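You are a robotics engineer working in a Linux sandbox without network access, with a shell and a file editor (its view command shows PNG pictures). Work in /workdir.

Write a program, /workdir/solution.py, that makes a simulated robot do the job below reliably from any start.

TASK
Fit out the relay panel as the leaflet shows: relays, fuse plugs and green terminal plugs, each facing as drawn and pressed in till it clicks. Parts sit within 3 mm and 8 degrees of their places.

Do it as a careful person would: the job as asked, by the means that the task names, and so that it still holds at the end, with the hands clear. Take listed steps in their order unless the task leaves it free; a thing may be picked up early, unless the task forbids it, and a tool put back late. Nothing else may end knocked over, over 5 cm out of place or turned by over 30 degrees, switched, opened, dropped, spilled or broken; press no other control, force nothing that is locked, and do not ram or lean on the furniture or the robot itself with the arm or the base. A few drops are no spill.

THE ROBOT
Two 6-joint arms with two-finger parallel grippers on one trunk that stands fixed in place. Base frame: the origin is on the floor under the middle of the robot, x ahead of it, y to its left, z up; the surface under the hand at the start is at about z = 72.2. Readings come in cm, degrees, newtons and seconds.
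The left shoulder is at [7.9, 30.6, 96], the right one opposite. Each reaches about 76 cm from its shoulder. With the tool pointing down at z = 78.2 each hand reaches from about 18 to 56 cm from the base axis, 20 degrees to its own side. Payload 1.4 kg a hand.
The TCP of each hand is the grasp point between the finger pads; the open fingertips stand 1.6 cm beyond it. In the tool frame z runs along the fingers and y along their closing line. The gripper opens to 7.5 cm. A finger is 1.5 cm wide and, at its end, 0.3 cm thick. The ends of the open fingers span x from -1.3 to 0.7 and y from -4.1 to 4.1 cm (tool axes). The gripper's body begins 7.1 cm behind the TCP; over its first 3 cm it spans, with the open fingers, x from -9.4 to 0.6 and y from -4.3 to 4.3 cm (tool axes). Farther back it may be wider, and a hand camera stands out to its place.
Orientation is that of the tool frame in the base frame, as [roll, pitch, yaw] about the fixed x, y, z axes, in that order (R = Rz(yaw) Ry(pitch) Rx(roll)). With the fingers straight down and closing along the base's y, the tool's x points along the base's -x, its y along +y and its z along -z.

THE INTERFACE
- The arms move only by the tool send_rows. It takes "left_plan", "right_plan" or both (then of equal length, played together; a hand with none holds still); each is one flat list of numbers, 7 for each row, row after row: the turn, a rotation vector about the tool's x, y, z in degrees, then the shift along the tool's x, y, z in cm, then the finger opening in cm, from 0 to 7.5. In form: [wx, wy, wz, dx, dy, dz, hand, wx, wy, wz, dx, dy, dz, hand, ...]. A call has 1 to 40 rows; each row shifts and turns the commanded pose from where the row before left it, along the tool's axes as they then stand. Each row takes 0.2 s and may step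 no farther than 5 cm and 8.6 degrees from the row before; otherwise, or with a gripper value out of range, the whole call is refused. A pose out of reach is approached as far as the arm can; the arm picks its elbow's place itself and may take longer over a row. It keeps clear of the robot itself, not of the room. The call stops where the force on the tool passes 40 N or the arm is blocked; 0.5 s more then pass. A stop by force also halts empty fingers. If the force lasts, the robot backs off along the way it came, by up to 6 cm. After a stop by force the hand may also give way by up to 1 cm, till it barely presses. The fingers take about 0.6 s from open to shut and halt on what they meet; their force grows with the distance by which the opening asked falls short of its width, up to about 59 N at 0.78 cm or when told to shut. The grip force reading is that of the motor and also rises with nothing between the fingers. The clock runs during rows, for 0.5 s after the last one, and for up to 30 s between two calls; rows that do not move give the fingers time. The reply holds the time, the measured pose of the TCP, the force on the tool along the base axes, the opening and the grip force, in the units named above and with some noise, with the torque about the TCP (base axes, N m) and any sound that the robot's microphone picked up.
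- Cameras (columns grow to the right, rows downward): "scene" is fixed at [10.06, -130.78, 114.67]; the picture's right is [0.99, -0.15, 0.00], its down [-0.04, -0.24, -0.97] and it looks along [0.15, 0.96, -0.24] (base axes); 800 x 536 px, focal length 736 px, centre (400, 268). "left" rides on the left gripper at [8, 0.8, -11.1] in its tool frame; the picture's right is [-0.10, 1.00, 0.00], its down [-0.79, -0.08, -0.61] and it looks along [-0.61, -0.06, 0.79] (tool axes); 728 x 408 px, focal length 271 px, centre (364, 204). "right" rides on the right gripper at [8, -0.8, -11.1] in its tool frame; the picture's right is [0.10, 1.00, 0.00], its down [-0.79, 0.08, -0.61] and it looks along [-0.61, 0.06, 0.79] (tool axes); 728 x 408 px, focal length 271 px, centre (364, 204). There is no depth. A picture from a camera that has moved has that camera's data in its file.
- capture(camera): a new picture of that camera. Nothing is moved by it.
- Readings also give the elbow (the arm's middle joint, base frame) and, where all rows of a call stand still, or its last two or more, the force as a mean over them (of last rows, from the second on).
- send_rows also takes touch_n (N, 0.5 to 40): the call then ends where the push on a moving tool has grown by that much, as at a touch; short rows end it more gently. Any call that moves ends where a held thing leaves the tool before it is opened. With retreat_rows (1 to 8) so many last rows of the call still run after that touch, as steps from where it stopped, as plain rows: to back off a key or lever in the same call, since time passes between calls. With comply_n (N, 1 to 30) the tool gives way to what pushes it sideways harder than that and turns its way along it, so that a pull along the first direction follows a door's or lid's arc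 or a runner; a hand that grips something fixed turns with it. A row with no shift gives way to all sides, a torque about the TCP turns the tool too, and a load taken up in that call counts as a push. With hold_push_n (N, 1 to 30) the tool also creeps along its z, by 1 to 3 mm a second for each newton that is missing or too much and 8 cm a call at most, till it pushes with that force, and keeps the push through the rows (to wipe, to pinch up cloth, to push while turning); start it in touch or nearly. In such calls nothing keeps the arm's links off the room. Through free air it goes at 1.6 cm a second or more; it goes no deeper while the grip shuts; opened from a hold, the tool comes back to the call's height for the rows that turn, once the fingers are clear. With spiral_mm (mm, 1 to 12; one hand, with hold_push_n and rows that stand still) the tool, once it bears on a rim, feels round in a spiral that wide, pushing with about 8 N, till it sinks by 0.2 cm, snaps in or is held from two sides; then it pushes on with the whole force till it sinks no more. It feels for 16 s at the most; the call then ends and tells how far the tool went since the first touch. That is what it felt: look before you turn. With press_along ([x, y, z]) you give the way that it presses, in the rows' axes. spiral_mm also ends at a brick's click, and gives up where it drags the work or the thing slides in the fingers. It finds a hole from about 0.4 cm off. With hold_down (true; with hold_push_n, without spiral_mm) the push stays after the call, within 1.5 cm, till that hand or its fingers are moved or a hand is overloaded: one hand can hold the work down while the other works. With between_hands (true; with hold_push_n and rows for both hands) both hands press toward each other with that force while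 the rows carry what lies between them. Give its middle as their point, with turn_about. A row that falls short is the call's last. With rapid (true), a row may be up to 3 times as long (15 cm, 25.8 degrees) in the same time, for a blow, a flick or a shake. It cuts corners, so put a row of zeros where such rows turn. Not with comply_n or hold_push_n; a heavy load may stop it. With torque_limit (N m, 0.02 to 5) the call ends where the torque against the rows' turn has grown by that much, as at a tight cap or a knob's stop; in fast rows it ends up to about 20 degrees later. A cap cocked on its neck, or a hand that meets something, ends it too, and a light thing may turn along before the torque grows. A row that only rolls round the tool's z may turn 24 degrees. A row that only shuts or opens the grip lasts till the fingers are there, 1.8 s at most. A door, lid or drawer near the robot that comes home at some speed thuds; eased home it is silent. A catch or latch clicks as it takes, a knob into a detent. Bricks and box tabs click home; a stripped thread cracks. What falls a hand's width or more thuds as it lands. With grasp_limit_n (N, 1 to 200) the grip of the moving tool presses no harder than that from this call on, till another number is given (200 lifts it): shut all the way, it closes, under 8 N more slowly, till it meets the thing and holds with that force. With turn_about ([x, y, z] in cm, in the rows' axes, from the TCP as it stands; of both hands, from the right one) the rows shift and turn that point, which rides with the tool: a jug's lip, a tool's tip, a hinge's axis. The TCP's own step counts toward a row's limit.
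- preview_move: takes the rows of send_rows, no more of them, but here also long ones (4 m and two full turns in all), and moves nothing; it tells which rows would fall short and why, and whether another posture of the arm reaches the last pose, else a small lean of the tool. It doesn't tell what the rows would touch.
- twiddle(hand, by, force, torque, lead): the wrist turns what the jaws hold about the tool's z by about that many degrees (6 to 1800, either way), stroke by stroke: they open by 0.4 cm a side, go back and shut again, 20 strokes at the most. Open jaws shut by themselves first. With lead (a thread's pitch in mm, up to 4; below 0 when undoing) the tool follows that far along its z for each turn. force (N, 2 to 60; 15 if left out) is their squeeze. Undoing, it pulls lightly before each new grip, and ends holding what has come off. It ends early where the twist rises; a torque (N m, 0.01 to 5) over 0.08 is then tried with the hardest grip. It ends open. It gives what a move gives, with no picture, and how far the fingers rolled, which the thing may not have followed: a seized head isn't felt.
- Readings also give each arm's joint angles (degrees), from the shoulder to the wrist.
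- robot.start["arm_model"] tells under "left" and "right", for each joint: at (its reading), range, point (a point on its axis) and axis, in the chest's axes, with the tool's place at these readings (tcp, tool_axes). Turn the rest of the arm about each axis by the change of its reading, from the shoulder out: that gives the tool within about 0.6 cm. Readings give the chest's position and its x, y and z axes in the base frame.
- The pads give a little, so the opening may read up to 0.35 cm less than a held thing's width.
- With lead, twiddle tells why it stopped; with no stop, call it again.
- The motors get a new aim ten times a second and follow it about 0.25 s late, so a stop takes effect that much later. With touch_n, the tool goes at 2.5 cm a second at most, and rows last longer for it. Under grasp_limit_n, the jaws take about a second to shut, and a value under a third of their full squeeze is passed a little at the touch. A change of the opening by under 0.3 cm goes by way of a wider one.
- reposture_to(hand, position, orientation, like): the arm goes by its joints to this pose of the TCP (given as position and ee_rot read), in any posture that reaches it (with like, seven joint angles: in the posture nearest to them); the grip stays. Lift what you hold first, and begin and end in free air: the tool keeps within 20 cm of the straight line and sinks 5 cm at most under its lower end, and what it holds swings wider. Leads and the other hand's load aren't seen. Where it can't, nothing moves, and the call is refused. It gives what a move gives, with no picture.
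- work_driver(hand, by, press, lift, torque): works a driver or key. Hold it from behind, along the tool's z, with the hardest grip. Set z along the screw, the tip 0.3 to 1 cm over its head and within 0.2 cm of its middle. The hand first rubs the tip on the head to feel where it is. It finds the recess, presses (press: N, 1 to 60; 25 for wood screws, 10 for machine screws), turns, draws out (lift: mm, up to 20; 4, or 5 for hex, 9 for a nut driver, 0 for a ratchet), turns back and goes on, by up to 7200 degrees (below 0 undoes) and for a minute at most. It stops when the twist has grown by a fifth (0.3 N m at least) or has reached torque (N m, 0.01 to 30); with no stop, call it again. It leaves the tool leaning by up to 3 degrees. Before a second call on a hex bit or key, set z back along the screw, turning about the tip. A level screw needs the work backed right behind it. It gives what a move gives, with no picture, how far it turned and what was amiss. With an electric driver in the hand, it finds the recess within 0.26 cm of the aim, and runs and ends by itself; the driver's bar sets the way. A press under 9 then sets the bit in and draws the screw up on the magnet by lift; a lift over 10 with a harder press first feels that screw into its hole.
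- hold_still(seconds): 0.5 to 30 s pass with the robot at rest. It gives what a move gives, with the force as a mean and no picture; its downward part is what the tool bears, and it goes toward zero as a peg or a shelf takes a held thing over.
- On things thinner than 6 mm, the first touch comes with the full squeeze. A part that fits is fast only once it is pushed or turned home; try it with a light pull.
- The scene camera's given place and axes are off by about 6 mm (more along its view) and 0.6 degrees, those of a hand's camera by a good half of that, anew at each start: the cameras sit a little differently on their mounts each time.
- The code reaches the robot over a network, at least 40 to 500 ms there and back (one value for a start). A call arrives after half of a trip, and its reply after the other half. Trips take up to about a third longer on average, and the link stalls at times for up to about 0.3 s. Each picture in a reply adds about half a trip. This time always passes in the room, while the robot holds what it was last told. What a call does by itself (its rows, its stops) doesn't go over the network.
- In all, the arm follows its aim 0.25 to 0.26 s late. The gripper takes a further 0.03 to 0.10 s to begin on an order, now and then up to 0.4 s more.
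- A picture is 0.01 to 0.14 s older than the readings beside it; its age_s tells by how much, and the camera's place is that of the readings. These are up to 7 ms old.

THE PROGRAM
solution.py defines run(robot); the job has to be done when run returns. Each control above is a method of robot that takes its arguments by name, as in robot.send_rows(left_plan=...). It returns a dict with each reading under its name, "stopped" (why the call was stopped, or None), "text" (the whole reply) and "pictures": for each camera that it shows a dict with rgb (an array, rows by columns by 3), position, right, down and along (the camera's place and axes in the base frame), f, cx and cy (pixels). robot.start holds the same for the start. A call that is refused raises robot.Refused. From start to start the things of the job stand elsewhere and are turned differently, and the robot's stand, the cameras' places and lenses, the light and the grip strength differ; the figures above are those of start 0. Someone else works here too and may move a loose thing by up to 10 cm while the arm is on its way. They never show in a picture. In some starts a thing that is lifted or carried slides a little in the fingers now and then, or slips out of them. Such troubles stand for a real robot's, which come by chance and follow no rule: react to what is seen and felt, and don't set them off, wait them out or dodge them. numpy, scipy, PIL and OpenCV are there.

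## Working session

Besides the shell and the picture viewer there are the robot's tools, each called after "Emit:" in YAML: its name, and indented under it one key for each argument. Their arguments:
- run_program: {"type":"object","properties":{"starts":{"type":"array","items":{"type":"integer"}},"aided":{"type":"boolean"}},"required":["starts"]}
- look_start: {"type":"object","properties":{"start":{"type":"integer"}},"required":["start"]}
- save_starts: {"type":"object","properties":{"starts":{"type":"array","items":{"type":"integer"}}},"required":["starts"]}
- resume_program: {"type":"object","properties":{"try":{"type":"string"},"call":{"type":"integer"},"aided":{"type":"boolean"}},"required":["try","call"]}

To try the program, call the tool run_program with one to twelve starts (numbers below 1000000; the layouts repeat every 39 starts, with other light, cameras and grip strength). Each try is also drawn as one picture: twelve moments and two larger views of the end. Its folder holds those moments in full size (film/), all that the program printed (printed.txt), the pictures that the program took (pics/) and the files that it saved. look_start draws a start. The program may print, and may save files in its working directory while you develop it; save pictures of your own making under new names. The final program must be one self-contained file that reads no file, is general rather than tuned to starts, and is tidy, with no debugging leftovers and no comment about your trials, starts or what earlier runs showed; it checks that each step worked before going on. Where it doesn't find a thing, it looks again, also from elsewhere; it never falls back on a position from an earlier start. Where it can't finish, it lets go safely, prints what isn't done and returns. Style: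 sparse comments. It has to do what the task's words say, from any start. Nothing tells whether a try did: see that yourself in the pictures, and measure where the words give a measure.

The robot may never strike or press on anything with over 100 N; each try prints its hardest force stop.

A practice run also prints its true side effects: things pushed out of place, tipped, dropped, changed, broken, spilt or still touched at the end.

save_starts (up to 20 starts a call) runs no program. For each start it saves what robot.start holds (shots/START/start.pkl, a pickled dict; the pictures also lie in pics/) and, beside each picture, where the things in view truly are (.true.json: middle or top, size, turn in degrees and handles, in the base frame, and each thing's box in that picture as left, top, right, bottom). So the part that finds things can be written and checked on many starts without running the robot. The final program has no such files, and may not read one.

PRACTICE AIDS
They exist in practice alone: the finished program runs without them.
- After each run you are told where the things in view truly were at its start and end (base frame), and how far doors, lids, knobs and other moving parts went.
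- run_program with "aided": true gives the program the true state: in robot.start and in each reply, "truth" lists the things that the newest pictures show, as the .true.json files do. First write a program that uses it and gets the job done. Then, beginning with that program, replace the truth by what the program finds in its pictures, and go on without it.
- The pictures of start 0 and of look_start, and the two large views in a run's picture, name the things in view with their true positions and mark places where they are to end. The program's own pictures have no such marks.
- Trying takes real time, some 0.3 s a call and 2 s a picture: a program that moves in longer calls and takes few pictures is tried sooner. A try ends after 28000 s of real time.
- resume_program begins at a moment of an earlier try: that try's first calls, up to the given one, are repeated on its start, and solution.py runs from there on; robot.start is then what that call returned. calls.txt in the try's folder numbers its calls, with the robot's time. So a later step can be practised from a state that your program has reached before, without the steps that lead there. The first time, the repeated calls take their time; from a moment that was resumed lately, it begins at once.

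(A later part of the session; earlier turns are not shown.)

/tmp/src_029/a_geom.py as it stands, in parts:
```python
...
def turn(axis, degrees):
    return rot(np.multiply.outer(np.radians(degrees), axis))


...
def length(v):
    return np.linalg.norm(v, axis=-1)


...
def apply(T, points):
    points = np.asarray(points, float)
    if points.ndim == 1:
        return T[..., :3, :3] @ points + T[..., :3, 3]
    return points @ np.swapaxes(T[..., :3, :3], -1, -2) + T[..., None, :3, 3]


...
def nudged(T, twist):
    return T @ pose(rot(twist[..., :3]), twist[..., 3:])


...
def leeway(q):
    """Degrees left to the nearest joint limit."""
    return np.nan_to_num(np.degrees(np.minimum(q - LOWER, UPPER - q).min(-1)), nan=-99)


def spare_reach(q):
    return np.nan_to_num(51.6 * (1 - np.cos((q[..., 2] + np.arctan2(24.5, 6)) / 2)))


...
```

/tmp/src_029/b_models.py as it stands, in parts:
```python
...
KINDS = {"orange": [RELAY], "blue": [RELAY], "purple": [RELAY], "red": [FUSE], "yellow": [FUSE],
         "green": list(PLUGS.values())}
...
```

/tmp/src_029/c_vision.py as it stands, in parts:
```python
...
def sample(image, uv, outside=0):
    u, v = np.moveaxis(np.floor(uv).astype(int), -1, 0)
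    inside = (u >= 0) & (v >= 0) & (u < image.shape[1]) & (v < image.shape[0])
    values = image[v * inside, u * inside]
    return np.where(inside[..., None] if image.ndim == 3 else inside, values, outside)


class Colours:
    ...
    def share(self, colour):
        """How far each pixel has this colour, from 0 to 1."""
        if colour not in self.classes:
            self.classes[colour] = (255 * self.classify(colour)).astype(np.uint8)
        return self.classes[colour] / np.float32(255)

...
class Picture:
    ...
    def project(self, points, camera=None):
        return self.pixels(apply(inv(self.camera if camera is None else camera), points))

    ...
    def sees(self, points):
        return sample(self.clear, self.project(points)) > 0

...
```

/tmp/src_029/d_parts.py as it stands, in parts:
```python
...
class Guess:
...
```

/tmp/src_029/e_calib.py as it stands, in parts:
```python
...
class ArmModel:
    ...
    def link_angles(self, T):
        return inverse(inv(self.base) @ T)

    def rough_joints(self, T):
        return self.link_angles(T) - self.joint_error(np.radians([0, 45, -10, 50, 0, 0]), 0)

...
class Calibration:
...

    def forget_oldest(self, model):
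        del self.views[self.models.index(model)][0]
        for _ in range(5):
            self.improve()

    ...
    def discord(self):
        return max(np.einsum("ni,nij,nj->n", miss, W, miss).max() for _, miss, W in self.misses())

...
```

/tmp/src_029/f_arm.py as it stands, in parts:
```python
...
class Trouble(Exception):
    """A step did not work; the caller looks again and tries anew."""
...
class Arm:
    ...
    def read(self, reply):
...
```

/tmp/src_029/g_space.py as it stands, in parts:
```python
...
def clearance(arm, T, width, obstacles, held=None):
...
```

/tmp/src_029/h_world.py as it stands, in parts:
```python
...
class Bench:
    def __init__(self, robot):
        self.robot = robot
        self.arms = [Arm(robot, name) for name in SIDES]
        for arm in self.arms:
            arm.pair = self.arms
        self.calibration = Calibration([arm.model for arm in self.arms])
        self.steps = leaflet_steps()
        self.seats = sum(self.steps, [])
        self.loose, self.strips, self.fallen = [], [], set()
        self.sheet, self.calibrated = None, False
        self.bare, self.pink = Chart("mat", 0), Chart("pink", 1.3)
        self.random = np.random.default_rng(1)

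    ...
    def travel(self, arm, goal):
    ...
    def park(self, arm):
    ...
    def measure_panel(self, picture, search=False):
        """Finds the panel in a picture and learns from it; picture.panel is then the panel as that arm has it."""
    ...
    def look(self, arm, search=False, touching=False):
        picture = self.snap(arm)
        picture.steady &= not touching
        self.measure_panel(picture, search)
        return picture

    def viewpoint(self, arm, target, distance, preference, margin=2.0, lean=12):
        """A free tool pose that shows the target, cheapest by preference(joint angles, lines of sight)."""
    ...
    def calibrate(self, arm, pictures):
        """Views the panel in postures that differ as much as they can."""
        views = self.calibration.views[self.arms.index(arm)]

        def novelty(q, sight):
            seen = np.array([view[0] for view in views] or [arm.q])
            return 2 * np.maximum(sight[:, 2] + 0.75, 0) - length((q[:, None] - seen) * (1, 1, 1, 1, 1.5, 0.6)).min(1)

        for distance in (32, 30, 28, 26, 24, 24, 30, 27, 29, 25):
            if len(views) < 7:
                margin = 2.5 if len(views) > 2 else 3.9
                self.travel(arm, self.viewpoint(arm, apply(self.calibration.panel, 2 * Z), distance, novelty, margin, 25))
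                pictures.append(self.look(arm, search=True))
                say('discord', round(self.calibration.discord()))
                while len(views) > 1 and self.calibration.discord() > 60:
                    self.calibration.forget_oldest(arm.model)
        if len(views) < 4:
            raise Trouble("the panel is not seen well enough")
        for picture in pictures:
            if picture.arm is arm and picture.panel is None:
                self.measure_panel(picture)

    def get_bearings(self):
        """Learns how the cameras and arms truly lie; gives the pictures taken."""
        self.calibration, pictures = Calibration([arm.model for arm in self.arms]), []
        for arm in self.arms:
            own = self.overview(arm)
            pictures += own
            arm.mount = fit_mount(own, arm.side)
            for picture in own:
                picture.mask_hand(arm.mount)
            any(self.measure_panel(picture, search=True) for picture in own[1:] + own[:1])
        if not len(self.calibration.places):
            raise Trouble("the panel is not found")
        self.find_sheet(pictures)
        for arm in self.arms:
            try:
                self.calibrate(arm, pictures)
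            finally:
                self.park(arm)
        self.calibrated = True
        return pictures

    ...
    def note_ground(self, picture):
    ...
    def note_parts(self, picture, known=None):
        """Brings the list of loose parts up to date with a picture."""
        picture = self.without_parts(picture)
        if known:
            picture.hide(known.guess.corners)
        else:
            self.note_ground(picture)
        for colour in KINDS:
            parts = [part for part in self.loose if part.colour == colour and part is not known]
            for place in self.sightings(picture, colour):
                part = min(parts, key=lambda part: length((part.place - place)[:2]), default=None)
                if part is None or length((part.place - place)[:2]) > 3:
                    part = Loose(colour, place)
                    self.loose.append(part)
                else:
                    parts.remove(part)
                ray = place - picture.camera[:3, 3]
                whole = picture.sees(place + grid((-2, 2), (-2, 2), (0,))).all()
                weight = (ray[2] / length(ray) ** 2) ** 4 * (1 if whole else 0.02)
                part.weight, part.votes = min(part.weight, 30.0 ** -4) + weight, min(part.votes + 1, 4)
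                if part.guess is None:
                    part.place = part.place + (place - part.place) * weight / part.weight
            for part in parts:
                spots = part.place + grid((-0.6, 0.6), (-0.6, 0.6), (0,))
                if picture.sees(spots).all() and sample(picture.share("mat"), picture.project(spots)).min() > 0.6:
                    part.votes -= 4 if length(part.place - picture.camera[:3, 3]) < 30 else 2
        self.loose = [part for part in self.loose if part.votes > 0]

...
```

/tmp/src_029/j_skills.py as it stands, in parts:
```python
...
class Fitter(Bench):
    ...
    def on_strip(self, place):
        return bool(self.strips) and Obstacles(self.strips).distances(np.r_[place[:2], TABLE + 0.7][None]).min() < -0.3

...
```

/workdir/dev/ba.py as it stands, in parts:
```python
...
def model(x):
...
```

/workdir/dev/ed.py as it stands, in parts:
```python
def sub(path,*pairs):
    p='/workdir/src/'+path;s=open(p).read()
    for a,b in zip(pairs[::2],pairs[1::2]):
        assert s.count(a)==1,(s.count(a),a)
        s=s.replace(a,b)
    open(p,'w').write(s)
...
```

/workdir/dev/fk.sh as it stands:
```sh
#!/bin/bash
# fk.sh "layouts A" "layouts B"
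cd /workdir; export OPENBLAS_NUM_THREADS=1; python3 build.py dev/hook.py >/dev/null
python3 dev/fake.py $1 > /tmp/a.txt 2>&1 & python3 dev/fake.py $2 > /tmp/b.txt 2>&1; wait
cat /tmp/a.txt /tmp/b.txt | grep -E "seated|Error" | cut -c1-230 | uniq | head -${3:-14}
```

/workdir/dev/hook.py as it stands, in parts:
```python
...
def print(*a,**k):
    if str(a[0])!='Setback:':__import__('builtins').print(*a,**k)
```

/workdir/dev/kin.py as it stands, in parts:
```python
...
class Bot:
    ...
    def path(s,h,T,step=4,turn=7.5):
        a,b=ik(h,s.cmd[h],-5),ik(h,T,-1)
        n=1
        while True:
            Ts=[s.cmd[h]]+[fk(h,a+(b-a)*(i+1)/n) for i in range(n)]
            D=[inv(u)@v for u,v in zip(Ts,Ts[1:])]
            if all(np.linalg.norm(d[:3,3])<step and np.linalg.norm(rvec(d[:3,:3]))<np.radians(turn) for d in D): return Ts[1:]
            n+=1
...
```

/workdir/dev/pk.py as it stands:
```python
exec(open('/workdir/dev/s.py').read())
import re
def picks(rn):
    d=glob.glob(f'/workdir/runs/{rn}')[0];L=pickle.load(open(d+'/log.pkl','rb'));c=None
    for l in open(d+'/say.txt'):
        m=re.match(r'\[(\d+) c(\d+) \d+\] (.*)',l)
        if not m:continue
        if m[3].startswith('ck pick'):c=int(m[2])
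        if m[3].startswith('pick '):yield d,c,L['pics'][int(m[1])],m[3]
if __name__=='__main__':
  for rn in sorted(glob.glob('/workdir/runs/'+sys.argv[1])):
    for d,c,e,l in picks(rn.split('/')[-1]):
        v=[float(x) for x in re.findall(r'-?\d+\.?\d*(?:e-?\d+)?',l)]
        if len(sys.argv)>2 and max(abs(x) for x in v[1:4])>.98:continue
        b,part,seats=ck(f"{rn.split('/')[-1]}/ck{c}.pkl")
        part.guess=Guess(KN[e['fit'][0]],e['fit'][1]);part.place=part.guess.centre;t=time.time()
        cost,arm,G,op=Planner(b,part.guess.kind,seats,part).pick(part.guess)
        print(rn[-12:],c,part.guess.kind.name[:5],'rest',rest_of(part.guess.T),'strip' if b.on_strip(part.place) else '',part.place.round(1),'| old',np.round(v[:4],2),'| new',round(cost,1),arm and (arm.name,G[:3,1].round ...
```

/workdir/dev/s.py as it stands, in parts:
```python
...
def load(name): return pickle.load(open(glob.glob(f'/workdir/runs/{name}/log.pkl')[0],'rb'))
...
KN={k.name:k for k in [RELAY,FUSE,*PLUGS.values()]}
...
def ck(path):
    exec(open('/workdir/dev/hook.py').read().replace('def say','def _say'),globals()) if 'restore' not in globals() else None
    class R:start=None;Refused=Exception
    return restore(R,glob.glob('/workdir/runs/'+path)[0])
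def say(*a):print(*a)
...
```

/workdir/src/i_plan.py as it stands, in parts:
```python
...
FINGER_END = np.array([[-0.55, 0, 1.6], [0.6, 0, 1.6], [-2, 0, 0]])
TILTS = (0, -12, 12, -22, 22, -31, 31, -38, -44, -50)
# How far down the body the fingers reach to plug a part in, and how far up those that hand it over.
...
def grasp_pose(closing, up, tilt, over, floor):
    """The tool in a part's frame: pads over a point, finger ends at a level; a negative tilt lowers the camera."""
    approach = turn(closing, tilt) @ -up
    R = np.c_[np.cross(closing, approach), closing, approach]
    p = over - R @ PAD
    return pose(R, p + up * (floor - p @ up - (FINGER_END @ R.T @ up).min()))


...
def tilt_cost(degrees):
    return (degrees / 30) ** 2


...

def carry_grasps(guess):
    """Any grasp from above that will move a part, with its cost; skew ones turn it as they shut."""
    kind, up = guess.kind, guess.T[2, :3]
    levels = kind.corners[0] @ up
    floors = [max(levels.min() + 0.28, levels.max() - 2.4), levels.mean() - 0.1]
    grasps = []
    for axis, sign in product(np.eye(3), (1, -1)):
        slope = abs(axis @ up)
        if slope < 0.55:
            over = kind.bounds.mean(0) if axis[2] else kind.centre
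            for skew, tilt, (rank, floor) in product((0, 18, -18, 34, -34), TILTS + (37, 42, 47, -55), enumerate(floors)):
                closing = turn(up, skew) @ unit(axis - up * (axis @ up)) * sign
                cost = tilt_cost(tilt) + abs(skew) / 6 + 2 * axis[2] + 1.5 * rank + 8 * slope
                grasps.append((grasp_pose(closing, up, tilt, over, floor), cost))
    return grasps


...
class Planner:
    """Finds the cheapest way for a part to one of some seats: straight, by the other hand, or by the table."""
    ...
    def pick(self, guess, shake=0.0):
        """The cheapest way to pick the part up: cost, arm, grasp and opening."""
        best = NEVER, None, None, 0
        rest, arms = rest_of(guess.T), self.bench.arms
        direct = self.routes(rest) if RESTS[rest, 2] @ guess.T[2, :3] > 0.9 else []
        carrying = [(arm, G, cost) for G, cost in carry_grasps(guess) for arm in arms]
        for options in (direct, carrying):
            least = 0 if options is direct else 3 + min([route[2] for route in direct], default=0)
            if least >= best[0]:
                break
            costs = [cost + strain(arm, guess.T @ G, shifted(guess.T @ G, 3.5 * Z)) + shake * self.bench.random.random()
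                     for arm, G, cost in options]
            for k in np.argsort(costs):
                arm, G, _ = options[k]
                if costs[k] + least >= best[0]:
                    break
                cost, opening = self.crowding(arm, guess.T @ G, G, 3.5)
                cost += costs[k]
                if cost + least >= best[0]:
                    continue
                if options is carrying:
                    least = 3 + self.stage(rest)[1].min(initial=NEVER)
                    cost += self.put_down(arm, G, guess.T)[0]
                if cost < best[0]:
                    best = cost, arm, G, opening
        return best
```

```bash
cd /workdir && ls -t dev | head -60 | tr '\n' ' '; cat build.py; grep -l "restore(" dev/*.py | grep -v sol_ | head; 
```

```text
pk.py sol_029.py fake.py edg.py sw.py fin.py sol_028.py flip.py s.py sum.py sol_027.py x1.py depth.py tr.py lg.sh sol_024.py fk.sh hook.py touch.py cal.py sol_021.py lean.py idt.py close.py exp.py model.py views.pkl pan.py collect.py held.py fits.py sol_017.py t5.py calls.py t4.py t3.py t2.py t1.py tid.py dims.py ed.py kin.py e3.py e2.py kerr.py camp2.pkl ba.py edge.py orth.py camp.pkl al.py sfm.pkl sfm.py u.py e1.py import glob,sys,re
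def source(extra=()):
    return '\n\n'.join(open(f).read().strip('\n')+'\n' for f in sorted(glob.glob('/workdir/src/*.py'))+list(extra))
def final():
    return ''.join(l for l in source().splitlines(True) if not re.match(r'\s*(if \w+: )?(say|show|note|checkpoint)\(',l))
if __name__=='__main__':
    s=source(sys.argv[1:]) if sys.argv[1:] else final()
    compile(s,'solution.py','exec');open('/workdir/solution.py','w').write(s);print(s.count('\n'),'lines')
dev/hook.py
dev/s.py
dev/t5.py
dev/x1.py
```

```bash
cd /workdir && cat dev/x1.py | head -30; cat dev/fake.py | head -70; grep -n "^RELAY\|^FOOT\|^FUSE\|^PLUGS" -A3 src/b_models.py | head -30; python3 - <<'E'
import pickle
L=pickle.load(open('/workdir/runs/028_start92/log.pkl','rb'))
for c in L['calls']:
    if 183<=c['n']<=211:
        o=[f"{t['name'][:7]} {t['centre']} y{t['yaw']:.0f} t{t['tilt']}" for t in c['r'].get('truth') or [] if 'relay strip' in t['name'] or t['centre'][0]>66 and t['centre'][1]>40]
        print(c['n'],c['r'].get('left_width'),c['r'].get('left_ee_rot'),*o) if 'left_width' in c['r'] else 0
print([t for t in L['calls'][0]['r']['truth'] if 'relay strip' in t['name']])
E
```

```text
def run(robot):
    job,arm,seat,goal=restore(robot,CK)
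    arm.held.nearer=.055*arm.held.kind.size[2]
    job.attempt(job.plug_in,arm,seat,goal);save(job)
"""Kinematic stand-in for the robot with a painted camera: for logic and planning only."""
import sys,time,traceback,glob;sys.path[:0]=['/workdir','/workdir/dev']
import s as S
from s import *
RGB=dict(orange=(225,120,30),blue=(35,90,200),purple=(140,60,180),red=(225,40,35),yellow=(225,200,30),green=(95,190,85))
MC={PLATE:(170,168,165),BLACK:(50,50,50),HOLE:(12,12,12),WHITE:(228,225,220),BOARD:(45,90,48),GREEN:(85,175,75),METAL:(190,190,190),SCREW:(110,110,110)}
def scene(s,seed=0):
    tr=truth(s%39);rng=np.random.default_rng(s+seed);parts=[];fix=[]
    for t in tr:t['centre'][0]+=float(__import__('os').environ.get('DX',0))
    pt=[t for t in tr if 'panel' in t['name']][0];panel=flat_pose([*pt['centre'][:2],pt['yaw']]);sheet=flat_pose([pt['centre'][0]+19,pt['centre'][1]-7,-90])
    for t in tr:
        n=t['name']
        if 'strip' in n: h=np.array(t['size'])/2;fix.append((flat_pose([*t['centre'][:2],t['yaw']]),np.array([[-h[0],-h[1],0],[h[0],h[1],1.4]])))
        elif n=='leaflet': sheet=flat_pose([*t['centre'][:2],t['yaw']])@pose(p=(0,-9.65,0))
        elif n.endswith(('relay','fuse plug','terminal plug')):
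            k=RELAY if 'relay' in n else FUSE if 'fuse' in n else PLUGS[dict(thr=3,fou=4,fiv=5)[n[:3]]]
            R=turn(Z,t['yaw'])@turn(X,t['tilt']) if k is not FUSE else turn(Z,rng.uniform(0,360))@turn(Y,90)
            parts.append(dict(k=k,c=tcol(t),T=pose(R,t['centre']-R@k.bounds.mean(0)),by={},seated=False))
    return panel,sheet,fix,parts
SLAB=Obstacles([(np.eye(4),[(-30,-46,82.6),(17.4,46,89.5)])])
class Fake:
    class Refused(Exception):pass
    def __init__(s,n):
        rng=s.rng=np.random.default_rng(n);s.panel,s.sheet,s.fix,s.parts=scene(n);s.clock=0;s.npic=0;s.ncall=0;s.hits=[];st=start(n%39)
        s.m={h:ArmModel((6,30*d,96)) for h,d in SIDES.items()};s.q={h:readq(st,h) for h in SIDES};s.cmd={h:forward(s.q[h]) for h in SIDES};s.w={h:7.5 for h in SIDES}
        for m in s.m.values():m.errors[:12]=rng.normal(size=12)*ArmModel.SPREAD[:12]
        s.mount={h:nudged(nominal_mount(d),rng.normal(size=6)*[.002,.002,.002,.2,.2,.3]) for h,d in SIDES.items()};s.start=s.reply()
    def tool(s,h):return s.m[h].tool(s.q[h])
    def reply(s,**k):
        r={'stopped':None,'text':' '.join(k),'clock':round(s.clock,1),'chest position':[0,0,96],**k}
        for h,d in SIDES.items():
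            T=forward(s.q[h]);a=np.degrees(s.q[h]);r.update({h+'_position':T[:3,3]+s.m[h].shoulder,h+'_ee_rot':Rotation.from_matrix(T[:3,:3]).as_euler('xyz',degrees=True),h+'_width':s.w[h],h+'_force':[0,0,0],h+'_joint angles':[-d*a[0],a[1],0,a[2]+90,a[3],d*a[4]+90,-d*a[5]]})
        return r
    def step(s,h,T):
        q=inverse(T)
        if leeway(q)<-2:return False
        class A:mount=s.mount[h]
        B=moved(shifted(T,s.m[h].shoulder),hand_balls(A,s.w[h]));B[-1,3]=.8
        if SLAB.gap(B)<0:print('SLAB',T[:3,3]);return False
        s.cmd[h]=T
        if any(h in p['by'] and p['seated'] for p in s.parts):return True
        f=friction(q);s.q[h]=np.clip(s.q[h],q-f,q+f);t=s.tool(h)
        for p in s.parts:
            if h in p['by'] and not p['seated']:p['T']=t@p['by'][h]
        class A:model=s.m[h];mount=s.mount[h]
        it=[('table',pose(p=TABLE*Z),[(-200,-200,-20),(200,200,0)]),('sheet',s.sheet@SHEET,[(-21,0,-5),(21,29.7,0)])]+[('strip',*f) for f in s.fix]+[('panel',s.panel,b) for b in PANEL.boxes]+[(p['c'],p['T'],p['k'].bounds) for p in s.parts if not p['by']]
        B=moved(t,hand_balls(A,s.w[h]))
        if (B[:,2]-B[:,3]).min()<80 or B[:,0].max()>50:
            d=(Obstacles([i[1:] for i in it]).distances(B[:,:3])-B[:,3]*.7).min(1)
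            if d.min()<-.12:s.hits.append((it[d.argmin()][0],round(float(d.min()),1),s.npic))
        return True
    def grip(s,h,w):
        t=s.tool(h);s.w[h]=w
        for p in s.parts:
            L=inv(t)@p['T'];k=p['k'];ax=abs(L[1,:3]).argmax();sp=np.ptp(k.bounds,axis=0)[ax]
            if h in p['by']:
                if w>sp:
                    del p['by'][h]
                    if not p['by'] and not p['seated']:
                        u=p['T'][:3,:3]@RESTS[rest_of(p['T']),2];R=rot(unit(np.cross(u,Z))*np.arccos(min(u[2],1)))@p['T'][:3,:3];p['T']=resting(k,R,apply(p['T'],k.centre))
                else:s.w[h]=sp-.1
            elif w<sp-.2 and Obstacles([(L,k.bounds)]).distances(np.array([[0,0,1.3],[-.5,0,.8],[.4,0,1.3]])).min()<-.05:
                u=L[:3,ax]*np.sign(L[1,ax]);c=apply(L,k.bounds.mean(0));R=rot(unit(np.cross(u,Y))*np.arccos(min(u[1],1)))@L[:3,:3];p['by'][h]=pose(R,c*(1,0,1)-R@k.bounds.mean(0));s.w[h]=sp-.1
    def send_rows(s,**k):
        h='left' if 'left_plan' in k else 'right';rows=np.array(k[h+'_plan']).reshape(-1,7);assert len(rows)<=40 and length(rows[:,:3]).max()<8.6 and length(rows[:,3:6]).max()<5 and 0<=rows[:,6].min() and rows[:,6].max()<=7.5;s.clock+=.7;H={};s.ncall+=1
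        for r in rows:
            s.clock+=.2;s.grip(h,r[6])
            if not s.step(h,nudged(s.cmd[h],np.r_[np.radians(r[:3]),r[3:6]])):return s.reply(**{'out of reach':1})
            for p in s.parts:
              if h in p['by'] and not p['seated']:
8:FOOT = 0.8
9-
10-
11-def box(material, x, half_x, y, half_y, z0, z1=None):
--
78:RELAY = Kind("relay", (2.2, 2.8, 3.5), 0.15, [
79-    box(BODY, 0, 1.1, 0, 1.4, 0.3, 3.5), box(BLACK, 0, 1.08, 0, 1.38, 0.02, 0.3),
80-    box(WHITE, 0, 0.61, -0.86, 0.31, 3.52), box(PRINT, 0, 0.92, 0.5, 0.4, 3.5), box(PRINT, 0, 0.9, -1.4, FILM, 1.1, 2.9),
81-    box(METAL, 0, 0.7, -0.7, 0.02, -FOOT, 0.02), box(METAL, 0, 0.5, 0.7, 0.02, -FOOT, 0.02)])
82:FUSE = Kind("fuse plug", (1.3, 3.0, 2.4), 0.12, [
83-    box(BODY, 0, 0.65, 0, 1.5, 0, 2.4), box(METAL, 0, 0.02, 0, 1.11, -FOOT, 0),
84-    box(PRINT, 0, 0.46, -0.71, 0.32, 2.4), box(PRINT, 0, 0.46, 0.71, 0.32, 2.4)])
85:PLUGS = {ways: plug_kind(ways) for ways in (3, 4, 5)}
86-KINDS = {"orange": [RELAY], "blue": [RELAY], "purple": [RELAY], "red": [FUSE], "yellow": [FUSE],
87-         "green": list(PLUGS.values())}
88-Traceback (most recent call last):
  File "<stdin>", line 5, in <module>
KeyError: 'yaw'
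```

```bash
cd /workdir && python3 - <<'E'
import pickle
L=pickle.load(open('/workdir/runs/028_start92/log.pkl','rb'))
for c in L['calls']:
    if 183<=c['n']<=211:
        o=[f"{t['name'][:7]} {t['centre']} y{t['yaw']:.0f} t{t['tilt']}" for t in c['r'].get('truth') or [] if 'relay' in t['name'] and t['centre'][1]>38]
        print(c['n'],c['r'].get('left_width'),c['r'].get('left_ee_rot'),*o) if 'left_width' in c['r'] and c['n'] in (183,184,185,186,197,198,199,200,207,208,209,211) else 0
print([t for t in L['calls'][0]['r']['truth'] if 'relay strip' in t['name']])
E
sed -n 70,100p dev/fake.py
```

```text
183 5.68 [-177.9, 50.0, -132.4] blue re [66.5, 51.7, 75.1] y-116 t0 relay s [62.0, 42.3, 72.9] y-116 t0
184 3.13 [-178.1, 50.2, -132.4] blue re [66.6, 51.7, 75.1] y-120 t0 relay s [62.0, 42.3, 72.9] y-116 t0
185 5.61 [-178.2, 50.2, -132.4] blue re [66.6, 51.6, 75.1] y-118 t0 relay s [62.0, 42.3, 72.9] y-116 t0
186 5.61 [-178.5, 50.2, -132.8] blue re [66.6, 51.6, 75.1] y-118 t0 relay s [62.0, 42.3, 72.9] y-116 t0
197 5.61 [-177.2, 50.1, -133.9] blue re [66.6, 51.6, 75.1] y-118 t0 relay s [62.0, 42.3, 72.9] y-116 t0
198 3.22 [-177.4, 50.4, -134.0] blue re [66.6, 51.6, 75.1] y-118 t1 relay s [62.0, 42.3, 72.9] y-116 t0
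199 5.61 [-177.6, 50.4, -134.3] blue re [66.6, 51.6, 75.1] y-118 t0 relay s [62.0, 42.3, 72.9] y-116 t0
200 5.61 [-178.0, 50.3, -134.4] blue re [66.6, 51.6, 75.1] y-118 t0 relay s [62.0, 42.3, 72.9] y-116 t0
207 5.61 [-177.2, 50.3, -133.6] blue re [66.6, 51.6, 75.1] y-118 t0 relay s [62.0, 42.3, 72.9] y-116 t0
208 2.92 [-177.1, 50.6, -133.5] blue re [66.7, 51.5, 75.1] y-129 t0 relay s [61.9, 42.4, 72.9] y-117 t0
209 2.74 [-178.4, 48.6, -134.7] blue re [65.9, 51.1, 77.0] y-135 t1 relay s [60.1, 42.7, 73.9] y-124 t4
211 2.74 [-164.8, 52.1, 151.9] blue re [41.7, 39.7, 75.9] y139 t2 relay s [53.5, 43.7, 72.9] y-135 t0
[{'name': 'relay strip', 'centre': [62.0, 42.3, 72.9], 'size': [26.0, 5.2, 1.4], 'yaw': -116.0, 'tilt': 0, 'foot_top_z': [72.2, 73.6]}]
              if h in p['by'] and not p['seated']:
                for st in sum(leaflet_steps(),[]):
                  for f in symmetries(p['k']):
                    G=s.panel@st.T@f;D=inv(G)@p['T'];tip=apply(D,-FOOT*Z)
                    if st.kind is p['k'] and st.colour==p['c'] and length(tip[:2])<.55 and tip[2]<-.15 and angle_between(G,p['T'])<8:
                        s.q[h]=s.m[h].joints(G@inv(p['by'][h]));p['T']=G;p['seated']=True;s.clock+=4;H=dict(heard='snap')
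        return s.reply(**H)
    def reposture_to(s,hand,position,orientation):
        s.step(hand,pose(Rotation.from_euler('xyz',orientation,degrees=True).as_matrix(),position-s.m[hand].shoulder));s.clock+=1;return s.reply()
    def capture(s,camera):
        s.npic+=1;C=s.tool(camera)@s.mount[camera];Ci=inv(C);K=2;im=np.full((408*K,728*K,3),150,np.uint8)
        def poly(P,col):
            L=apply(Ci,P);o=[]
            for a,b in zip(L,np.roll(L,-1,0)):
                if a[2]>1:o.append(a)
                if (a[2]>1)!=(b[2]>1):o.append(a+(b-a)*(1-a[2])/(b[2]-a[2]))
            if len(o)>2:o=np.array(o);cv2.fillPoly(im,[(((o[:,:2]/o[:,2:]*271.2+(364,204))*K-.5)*8).round().astype(np.int32)],tuple(map(float,col)),8,3)
        def cube(T,b,col):
            e=apply(inv(T),C[:3,3])
            for a in range(3):
                for i in(0,1):
                    if (e[a]-b[i][a])*(2*i-1)>0:
                        v=[(b[0][j]+.008,b[1][j]-.008) for j in range(3)];v[a]=(b[i][a],);n=T[:3,a]*(2*i-1);poly(apply(T,grid(*v)[[0,1,3,2]]),np.array(col)*(.7+.3*n[2]+.1*n[0]+.05*n[1]))
        poly(np.array([[17,-55,TABLE],[95,-55,TABLE],[95,70,TABLE],[17,70,TABLE]]),(25,140,125));cube(s.panel,PANEL.boxes[0],MC[PLATE])
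        for T,b in s.fix:cube(T,b,(235,165,178))
        far=lambda T,b:-length((apply(T,np.mean(b,0))-C[:3,3])[:2])
        D=[((0 if p['T'][2,3]<74.6 and length((p['T'][:3,3]-C[:3,3])[:2])>length((s.panel[:3,3]-C[:3,3])[:2]) else 9,-length(p['T'][:3,3]-C[:3,3])),p) for p in s.parts]+[((round(b[0,2]/.8),far(s.panel,b)) if b[1,2]-b[0,2]>.05 else (round(b[0,2]/.8)-.5,0),(b,m)) for b,m in list(zip(PANEL.boxes,PANEL.materials))[1:]]
        poly(apply(s.sheet@SHEET,[(-21,0,0),(21,0,0),(21,29.7,0),(-21,29.7,0)]),(220,218,212))
        for _,p in sorted(D,key=lambda d:d[0]):
            if isinstance(p,tuple):cube(s.panel,p[0],MC[p[1]]);continue
            k=p['k'];e=apply(inv(p['T']),C[:3,3]);b0=k.boxes[0]
```

```bash
cd /workdir && export OPENBLAS_NUM_THREADS=1; grep -n "def spare_reach" -A8 src/*.py; grep -n "def leeway" -A6 src/*.py; grep -n "^LOWER\|^UPPER" src/*.py; cat > /tmp/t.py <<'E'
import sys;sys.argv=['x','none']
exec(open('/workdir/dev/pk.py').read())
for rn,cc in (('028_start92',186),):
  for d,c,e,l in picks(rn):
    if c!=cc:continue
    b,part,seats=ck(f"{rn}/ck{c}.pkl")
    part.guess=g=Guess(KN[e['fit'][0]],e['fit'][1]);part.place=part.guess.centre
    P=Planner(b,part.guess.kind,seats,part);arm=b.arms[0]
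    print(g.T,arm.model.errors[:6]*57.3,arm.model.errors[24:])
    for cl in (X,-X,Y,-Y):
      for tilt in (-75,-68,-62,-55,47,55,62):
        o=[]
        for skew in (0,7,-7,18,-18):
            G=grasp_pose(turn(Z,skew)@cl,Z,tilt,g.kind.centre,1.8);T=g.T@G
            o.append((spare_reach(arm.model.link_angles(T)),leeway(arm.model.rough_joints(T)),clearance(arm,T,4.5,P.obstacles)))
        o=np.array(o)
        if np.nanmax(np.nan_to_num(o[:,0],nan=-9))>0:print(cl,tilt,o.round(1).tolist())
E
python3 /tmp/t.py 2>&1| sed 's/np.float64//g' | cut -c1-250
```

```text
src/a_geom.py:132:def spare_reach(q):
src/a_geom.py-133-    return np.nan_to_num(51.6 * (1 - np.cos((q[..., 2] + np.arctan2(24.5, 6)) / 2)))
src/a_geom.py-134-
src/a_geom.py-135-
src/a_geom.py-136-def joint_axes(q):
src/a_geom.py-137-    F = link_frames(q)
src/a_geom.py-138-    return (F[..., :3, :3] @ AXES[..., None])[..., 0], F[..., :3, 3]
src/a_geom.py-139-
src/a_geom.py-140-
src/a_geom.py:127:def leeway(q):
src/a_geom.py-128-    """Degrees left to the nearest joint limit."""
src/a_geom.py-129-    return np.nan_to_num(np.degrees(np.minimum(q - LOWER, UPPER - q).min(-1)), nan=-99)
src/a_geom.py-130-
src/a_geom.py-131-
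src/a_geom.py-132-def spare_reach(q):
src/a_geom.py-133-    return np.nan_to_num(51.6 * (1 - np.cos((q[..., 2] + np.arctan2(24.5, 6)) / 2)))
src/a_geom.py:90:LOWER = np.radians([-120, -60, -68, -88, -88, -118])
src/a_geom.py:91:UPPER = np.radians([120, 118, 85, 88, 88, 118])
[[-0.5   0.87  0.02 69.77]
 [-0.87 -0.5  -0.01 49.22]
 [ 0.01 -0.02  1.   73.71]
 [ 0.    0.    0.    1.  ]] [-2.77  0.52 -0.57 -4.46  1.33  4.34] [-0.   -0.01 -0.   -0.19 -0.41  0.2 ]
[1. 0. 0.] 47 [[0.0, -99.0, 1.5], [1.5, -26.3, 1.5], [0.0, -99.0, 1.7], [4.1, -38.4, 1.4], [0.0, -99.0, 1.6]]
[1. 0. 0.] 55 [[0.4, -21.3, 0.4], [2.6, -29.9, 0.4], [0.0, -99.0, 0.4], [5.4, -41.5, 0.5], [0.0, -99.0, 0.4]]
[1. 0. 0.] 62 [[1.1, -26.0, -0.6], [3.3, -34.3, -0.6], [0.0, -99.0, -0.7], [6.0, -44.9, -0.6], [0.0, -99.0, -0.7]]
[-1. -0. -0.] -75 [[2.0, 24.4, -2.7], [3.8, 36.2, -2.7], [0.0, -99.0, -2.7], [5.9, 45.0, -2.7], [0.0, -99.0, -2.8]]
[-1. -0. -0.] -68 [[1.0, 15.0, -0.9], [2.8, 30.1, -0.9], [0.0, -99.0, -0.9], [5.0, 42.9, -0.8], [0.0, -99.0, -0.9]]
[-1. -0. -0.] -62 [[0.0, -99.0, 0.8], [1.6, 21.1, 0.8], [0.0, -99.0, 0.7], [3.7, 36.2, 0.8], [0.0, -99.0, 0.7]]
[-1. -0. -0.] -55 [[0.0, -99.0, 1.5], [0.0, -99.0, 1.4], [0.0, -99.0, 1.7], [2.0, 24.0, 1.4], [0.0, -99.0, 1.8]]
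[0. 1. 0.] 47 [[0.5, -14.8, 0.1], [0.0, -99.0, 0.1], [2.4, -23.0, 0.1], [0.0, -99.0, 0.1], [4.8, -34.8, 0.1]]
[0. 1. 0.] 55 [[1.6, -18.9, -1.2], [0.0, -99.0, -1.2], [3.6, -27.0, -1.2], [0.0, -99.0, -1.2], [6.1, -37.9, -1.1]]
[0. 1. 0.] 62 [[2.3, -24.0, -1.6], [0.0, -99.0, -1.6], [4.3, -31.5, -1.6], [0.0, -99.0, -1.6], [6.7, -41.2, -1.6]]
[-0. -1. -0.] -75 [[3.0, 31.2, -2.9], [1.1, 16.2, -3.0], [4.5, 40.6, -2.9], [0.0, -99.0, -3.0], [6.5, 45.5, -2.8]]
[-0. -1. -0.] -68 [[2.0, 24.3, -2.5], [0.1, -0.3, -2.5], [3.6, 35.2, -1.1], [0.0, -99.0, -2.2], [5.5, 45.7, -1.0]]
[-0. -1. -0.] -62 [[0.9, 13.3, -0.9], [0.0, -99.0, -0.9], [2.4, 27.5, -0.5], [0.0, -99.0, -1.0], [4.3, 39.4, 0.6]]
[-0. -1. -0.] -55 [[0.0, -99.0, 1.0], [0.0, -99.0, 1.0], [0.7, 11.6, 1.2], [0.0, -99.0, 0.9], [2.5, 28.0, 1.8]]
```

```bash
cd /workdir && python3 - <<'E'
import sys;sys.path[:0]=['/workdir/dev']
from ed import *
sub('e_calib.py','''    def forget_oldest(self, model):
        del self.views[self.models.index(model)][0]
''','''    def forget(self, model, index):
        del self.views[self.models.index(model)][index]
''')
sub('h_world.py','''        """Views the panel in postures that differ as much as they can."""
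        views = self.calibration.views[self.arms.index(arm)]
''','''        """Views the panel in postures that differ as much as they can; tells whether it has kept its place."""
        views, kept = self.calibration.views[self.arms.index(arm)], True
''')
s=open('src/h_world.py').read()
a=s.index("        for distance in (32, 30, 28, 26, 24, 24, 30, 27, 29, 25):");b=s.index("    def get_bearings")
s=s[:a]+'''        for distance in (32, 30, 28, 26, 24, 24, 30, 27, 29, 25, 28, 24, 26):
            margin = 2.5 if len(views) > 2 else 3.9
            self.travel(arm, self.viewpoint(arm, apply(self.calibration.panel, 2 * Z), distance, novelty, margin, 25))
            pictures.append(self.look(arm, search=True))
            say('discord', round(self.calibration.discord()))
            while len(views) > 1 and self.calibration.discord() > 60:
                self.calibration.forget(arm.model, 0)
                kept = False
            if len(views) >= 7 and pictures[-1].panel is not None:
                break
        if len(views) < 4:
            raise Trouble("the panel is not seen well enough")
        return kept

'''+s[b:]
open('src/h_world.py','w').write(s)
sub('h_world.py','''        for arm in self.arms:
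            try:
                self.calibrate(arm, pictures)
            finally:
                self.park(arm)
''','''        for k, arm in enumerate(self.arms * 3):
            try:
                if self.calibrate(arm, pictures) and k > 1:
                    break
            finally:
                self.park(arm)
        for picture in pictures:
            if picture.panel is None and self.measure_panel(picture) and self.calibration.discord() > 60:
                self.calibration.forget(picture.arm.model, -1)
''','''                if picture.sees(spots).all() and sample(picture.share("mat"), picture.project(spots)).min() > 0.6:
''','''                empty = picture.sees(spots).all() and sample(ground, picture.project(spots)).min() > 0.6
                double = known and not part.guess and KINDS[colour] == KINDS[known.colour] and length(part.place - known.place) < 4.2
                if empty or double:
''','''            self.note_ground(picture)
        for colour in KINDS:
''','''            self.note_ground(picture)
        ground = picture.share("mat") + picture.share("pink")
        for colour in KINDS:
''')
sub('i_plan.py','''def carry_grasps(guess):
    """Any grasp from above that will move a part, with its cost; skew ones turn it as they shut."""
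''','''def carry_grasps(guess, slotted):
    """Any grasp from above that will move a part, with its cost; skew ones turn it as they shut, and may wedge it in a slot."""
''','product((0, 18, -18, 34, -34), TILTS + (37, 42, 47, -55), enumerate(floors))','product(SKEWS, TILTS + (37, 42, 47, -55, -61), enumerate(floors))',
'cost = tilt_cost(tilt) + abs(skew) / 6 + 2 * axis[2]','cost = tilt_cost(tilt) + abs(skew) / 6 + 9 * (slotted and abs(skew) > 10) + 2 * axis[2]',
'TILTS = (0,','SKEWS = (0, 7, -7, 18, -18, 34, -34)\nTILTS = (0,',
'in carry_grasps(guess) for','in carry_grasps(guess, self.bench.on_strip(guess.centre)) for')
E
grep -n "forget_oldest\|carry_grasps" src/*.py dev/*.py | grep -v sol_; sed -n 100,140p dev/fake.py; export OPENBLAS_NUM_THREADS=1; python3 dev/pk.py '028_start[49]2' skew 2>&1 | sed 's/array//g; s/  */ /g' | cut -c1-220
```

```text
src/i_plan.py:49:def carry_grasps(guess, slotted):
src/i_plan.py:213:        carrying = [(arm, G, cost) for G, cost in carry_grasps(guess, self.bench.on_strip(guess.centre)) for arm in arms]
            k=p['k'];e=apply(inv(p['T']),C[:3,3]);b0=k.boxes[0]
            for i in sorted(range(len(k.boxes)),key=lambda i:0 if i==0 else (1 if (((k.boxes[i,0]>b0[1]-.02)&(e>b0[1]))|((k.boxes[i,1]<b0[0]+.02)&(e<b0[0]))).any() else -i)):
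                m=k.materials[i];c=np.array(RGB[p['c']]);cube(p['T'],k.boxes[i],c if m==BODY else c*.8+45 if m==PRINT else MC[m])
        for h in sorted(SIDES,key=lambda h:h==camera):
            t=s.tool(h);e=apply(inv(t),C[:3,3])
            for rim in finger_rims(s.w[h]):
                if h==camera and any(h in p['by'] for p in s.parts):rim=np.vstack([rim[4:],rim[-1]*(1,0,1)+rim[4]*Y])
                elif h!=camera and e[1]/rim[4,1]<1:continue
                poly(apply(t,rim),(42,42,42))
            if h==camera:cube(t,[(-7.4,-s.w[h]/2-2.3,-11),(.7,s.w[h]/2+2.3,-5.4)],(55,55,55))
        im[335*K:,250*K:480*K]=45
        im=cv2.GaussianBlur(cv2.resize(im,(728,408),interpolation=cv2.INTER_AREA),(0,0),.5);s.last=im;cv2.imwrite(f'{s.npic-1}.jpg',im[:,:,::-1])
        return {'pictures':{camera:dict(rgb=im,f=271.2,cx=364.,cy=204.)}}
if __name__=='__main__':
    import os,io,contextlib;os.chdir('/tmp');code=compile(open('/workdir/solution.py').read(),'/workdir/solution.py','exec')
    for n in map(int,sys.argv[1:]):
        os.makedirs(f'/tmp/fk/{n}/tmp',exist_ok=True);os.chdir(f'/tmp/fk/{n}/tmp');[os.remove(f) for f in glob.glob('*')]
        r=Fake(n);t=time.time();g={'__name__':'sol'};exec(code,g)
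        with open(f'/tmp/fake{n}.txt','w') as f,contextlib.redirect_stdout(f):
            try:g['run'](r)
            except Exception:traceback.print_exc(limit=-3)
        cv2.imwrite('/workdir/v/f.png',r.last[:,:,::-1])
        print(n,'seated',sum(p['seated'] for p in r.parts),'clock',round(r.clock),'cpu',round(time.time()-t),'trouble',dict(__import__('collections').Counter(l[9:40].strip() for l in open(f'/tmp/fake{n}.txt') if l.startswith('Setback'))),'hits',list({(a,c):(a,b,c) for a,b,c in r.hits}.values())[:3],flush=True)
/028_start42 383 4 way rest 1 [ 63.5 -36.7 73. ] | old [10. 0.95 -0. -0.31] | new 11.3 ('right', ([-0., -0., -1.]), ([ 0.61, -0.79, 0. ]), np.float64(4.8)) 1.2s
/028_start92 173 relay rest 0 strip [69.8 49.1 75.6] | old [11.16 -0.31 -0.95 -0.02] | new 16.5 ('left', ([-0.99, -0.12, 0. ]), ([-0.11, 0.88, -0.46]), np.float64(4.0)) 1.0s
/028_start92 186 relay rest 0 strip [69.8 49.2 75.5] | old [10.89 -0.31 -0.95 -0.02] | new 10.5 ('left', ([-0.12, -0.99, -0.02]), ([-0.82, 0.11, -0.57]), np.float64(5.3)) 1.0s
/028_start92 200 relay rest 0 strip [69.9 49.3 75.5] | old [12.6 -0.31 -0.95 -0.01] | new 10.4 ('left', ([-0.12, -0.99, -0.01]), ([-0.81, 0.11, -0.57]), np.float64(5.3)) 1.0s
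```

```bash
cd /workdir && python3 - <<'E'
s=open('dev/fake.py').read()
s=s.replace("        s.npic+=1;C=","        if s.npic==s.move:s.panel=nudged(s.panel,np.array([0,0,.06,1.5,1.2,0]))\n        s.npic+=1;C=")
s=s.replace("rng=s.rng=np.random.default_rng(n);","s.move=n//1000 or -1;n%=1000;rng=s.rng=np.random.default_rng(n);")
open('dev/fake.py','w').write(s)
E
time dev/fk.sh "23018 15018 14" "19018 24018 25018"; for n in 23018 15018 19018 24018 25018 14; do echo $n $(grep -c MOVED /tmp/fake$n.txt) $(grep discord /tmp/fake$n.txt | awk '{print $NF}'); done
```

```text
23018 seated 10 clock 655 cpu 77 trouble {} hits []
15018 seated 10 clock 614 cpu 73 trouble {} hits []
14 seated 10 clock 698 cpu 70 trouble {} hits []
19018 seated 10 clock 637 cpu 73 trouble {} hits []
24018 seated 10 clock 666 cpu 73 trouble {} hits []
25018 seated 10 clock 612 cpu 56 trouble {} hits []
23018 0 1 2 2 2 2 2 2 2 2 2 2 304 158 2 2 2 2 2 751 1 1 1 1 1 1 2
15018 0 1 2 2 781 101 0 1 1 1 1 10 42 133 1 1 1 1 1
19018 0 1 2 2 2 2 2 2 92 87 2 2 2 2 2 740 1 1 1 1 1 1 1
24018 0 1 2 2 2 2 2 2 2 2 2 2 2 681 1 2 4 8 9 10 301 53 213 10 10 10 10 10
25018 1 1 2 2 2 2 2 2 2 2 2 2 2 2
14 0 0 2 2 3 3 2 2 2 2 2 2 2 2
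real	3m40.896s
user	6m51.361s
sys	0m0.927s
```

```bash
cd /workdir && python3 - <<'E'
import sys;sys.path[:0]=['/workdir/dev']
from ed import *
sub('h_world.py','''            while len(views) > 1 and self.calibration.discord() > 60:
                self.calibration.forget(arm.model, 0)
''','''            if len(views) > 1 and self.calibration.discord() > 60:
                self.calibration.forget(arm.model, slice(-1))
''')
sub('e_calib.py','def forget(self, model, index):','def forget(self, model, which):','index(model)][index]','index(model)][which]')
E
time dev/fk.sh "24018 17014" "21001 22030"; for n in 24018 17014 21001 22030; do echo $n $(grep -c MOVED /tmp/fake$n.txt) $(grep discord /tmp/fake$n.txt | awk '{print $NF}'); done; python3 build.py dev/hook.py; cp solution.py dev/sol_030.py
```

```text
24018 seated 10 clock 678 cpu 66 trouble {} hits []
17014 seated 10 clock 726 cpu 77 trouble {} hits []
21001 seated 10 clock 837 cpu 86 trouble {} hits [('panel', -0.7, 46), ('table', -0.9, 46), ('panel', -0.6, 47)]
22030 seated 10 clock 749 cpu 81 trouble {} hits [('panel', -0.5, 77), ('table', -0.8, 77), ('panel', -0.2, 78)]
24018 0 1 2 2 2 2 2 2 2 2 2 2 2 681 1 2 4 8 9 10 301 10 10 10 10 10 10 10
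17014 0 0 2 2 3 3 683 0 1 1 1 1 1 12 47 108 1 1 1 1 2 2 2
21001 0 3 3 4 4 4 4 4 4 4 1160 5 5 5 5 5 5 793 2 4 7 8 10 11 11
22030 0 1 1 1 1 1 1 1 1 1 1 1040 1 2 2 2 2 1 634 1 2 4 10 11 12 12
2357 lines
real	2m48.566s
user	5m3.064s
sys	0m0.751s
```

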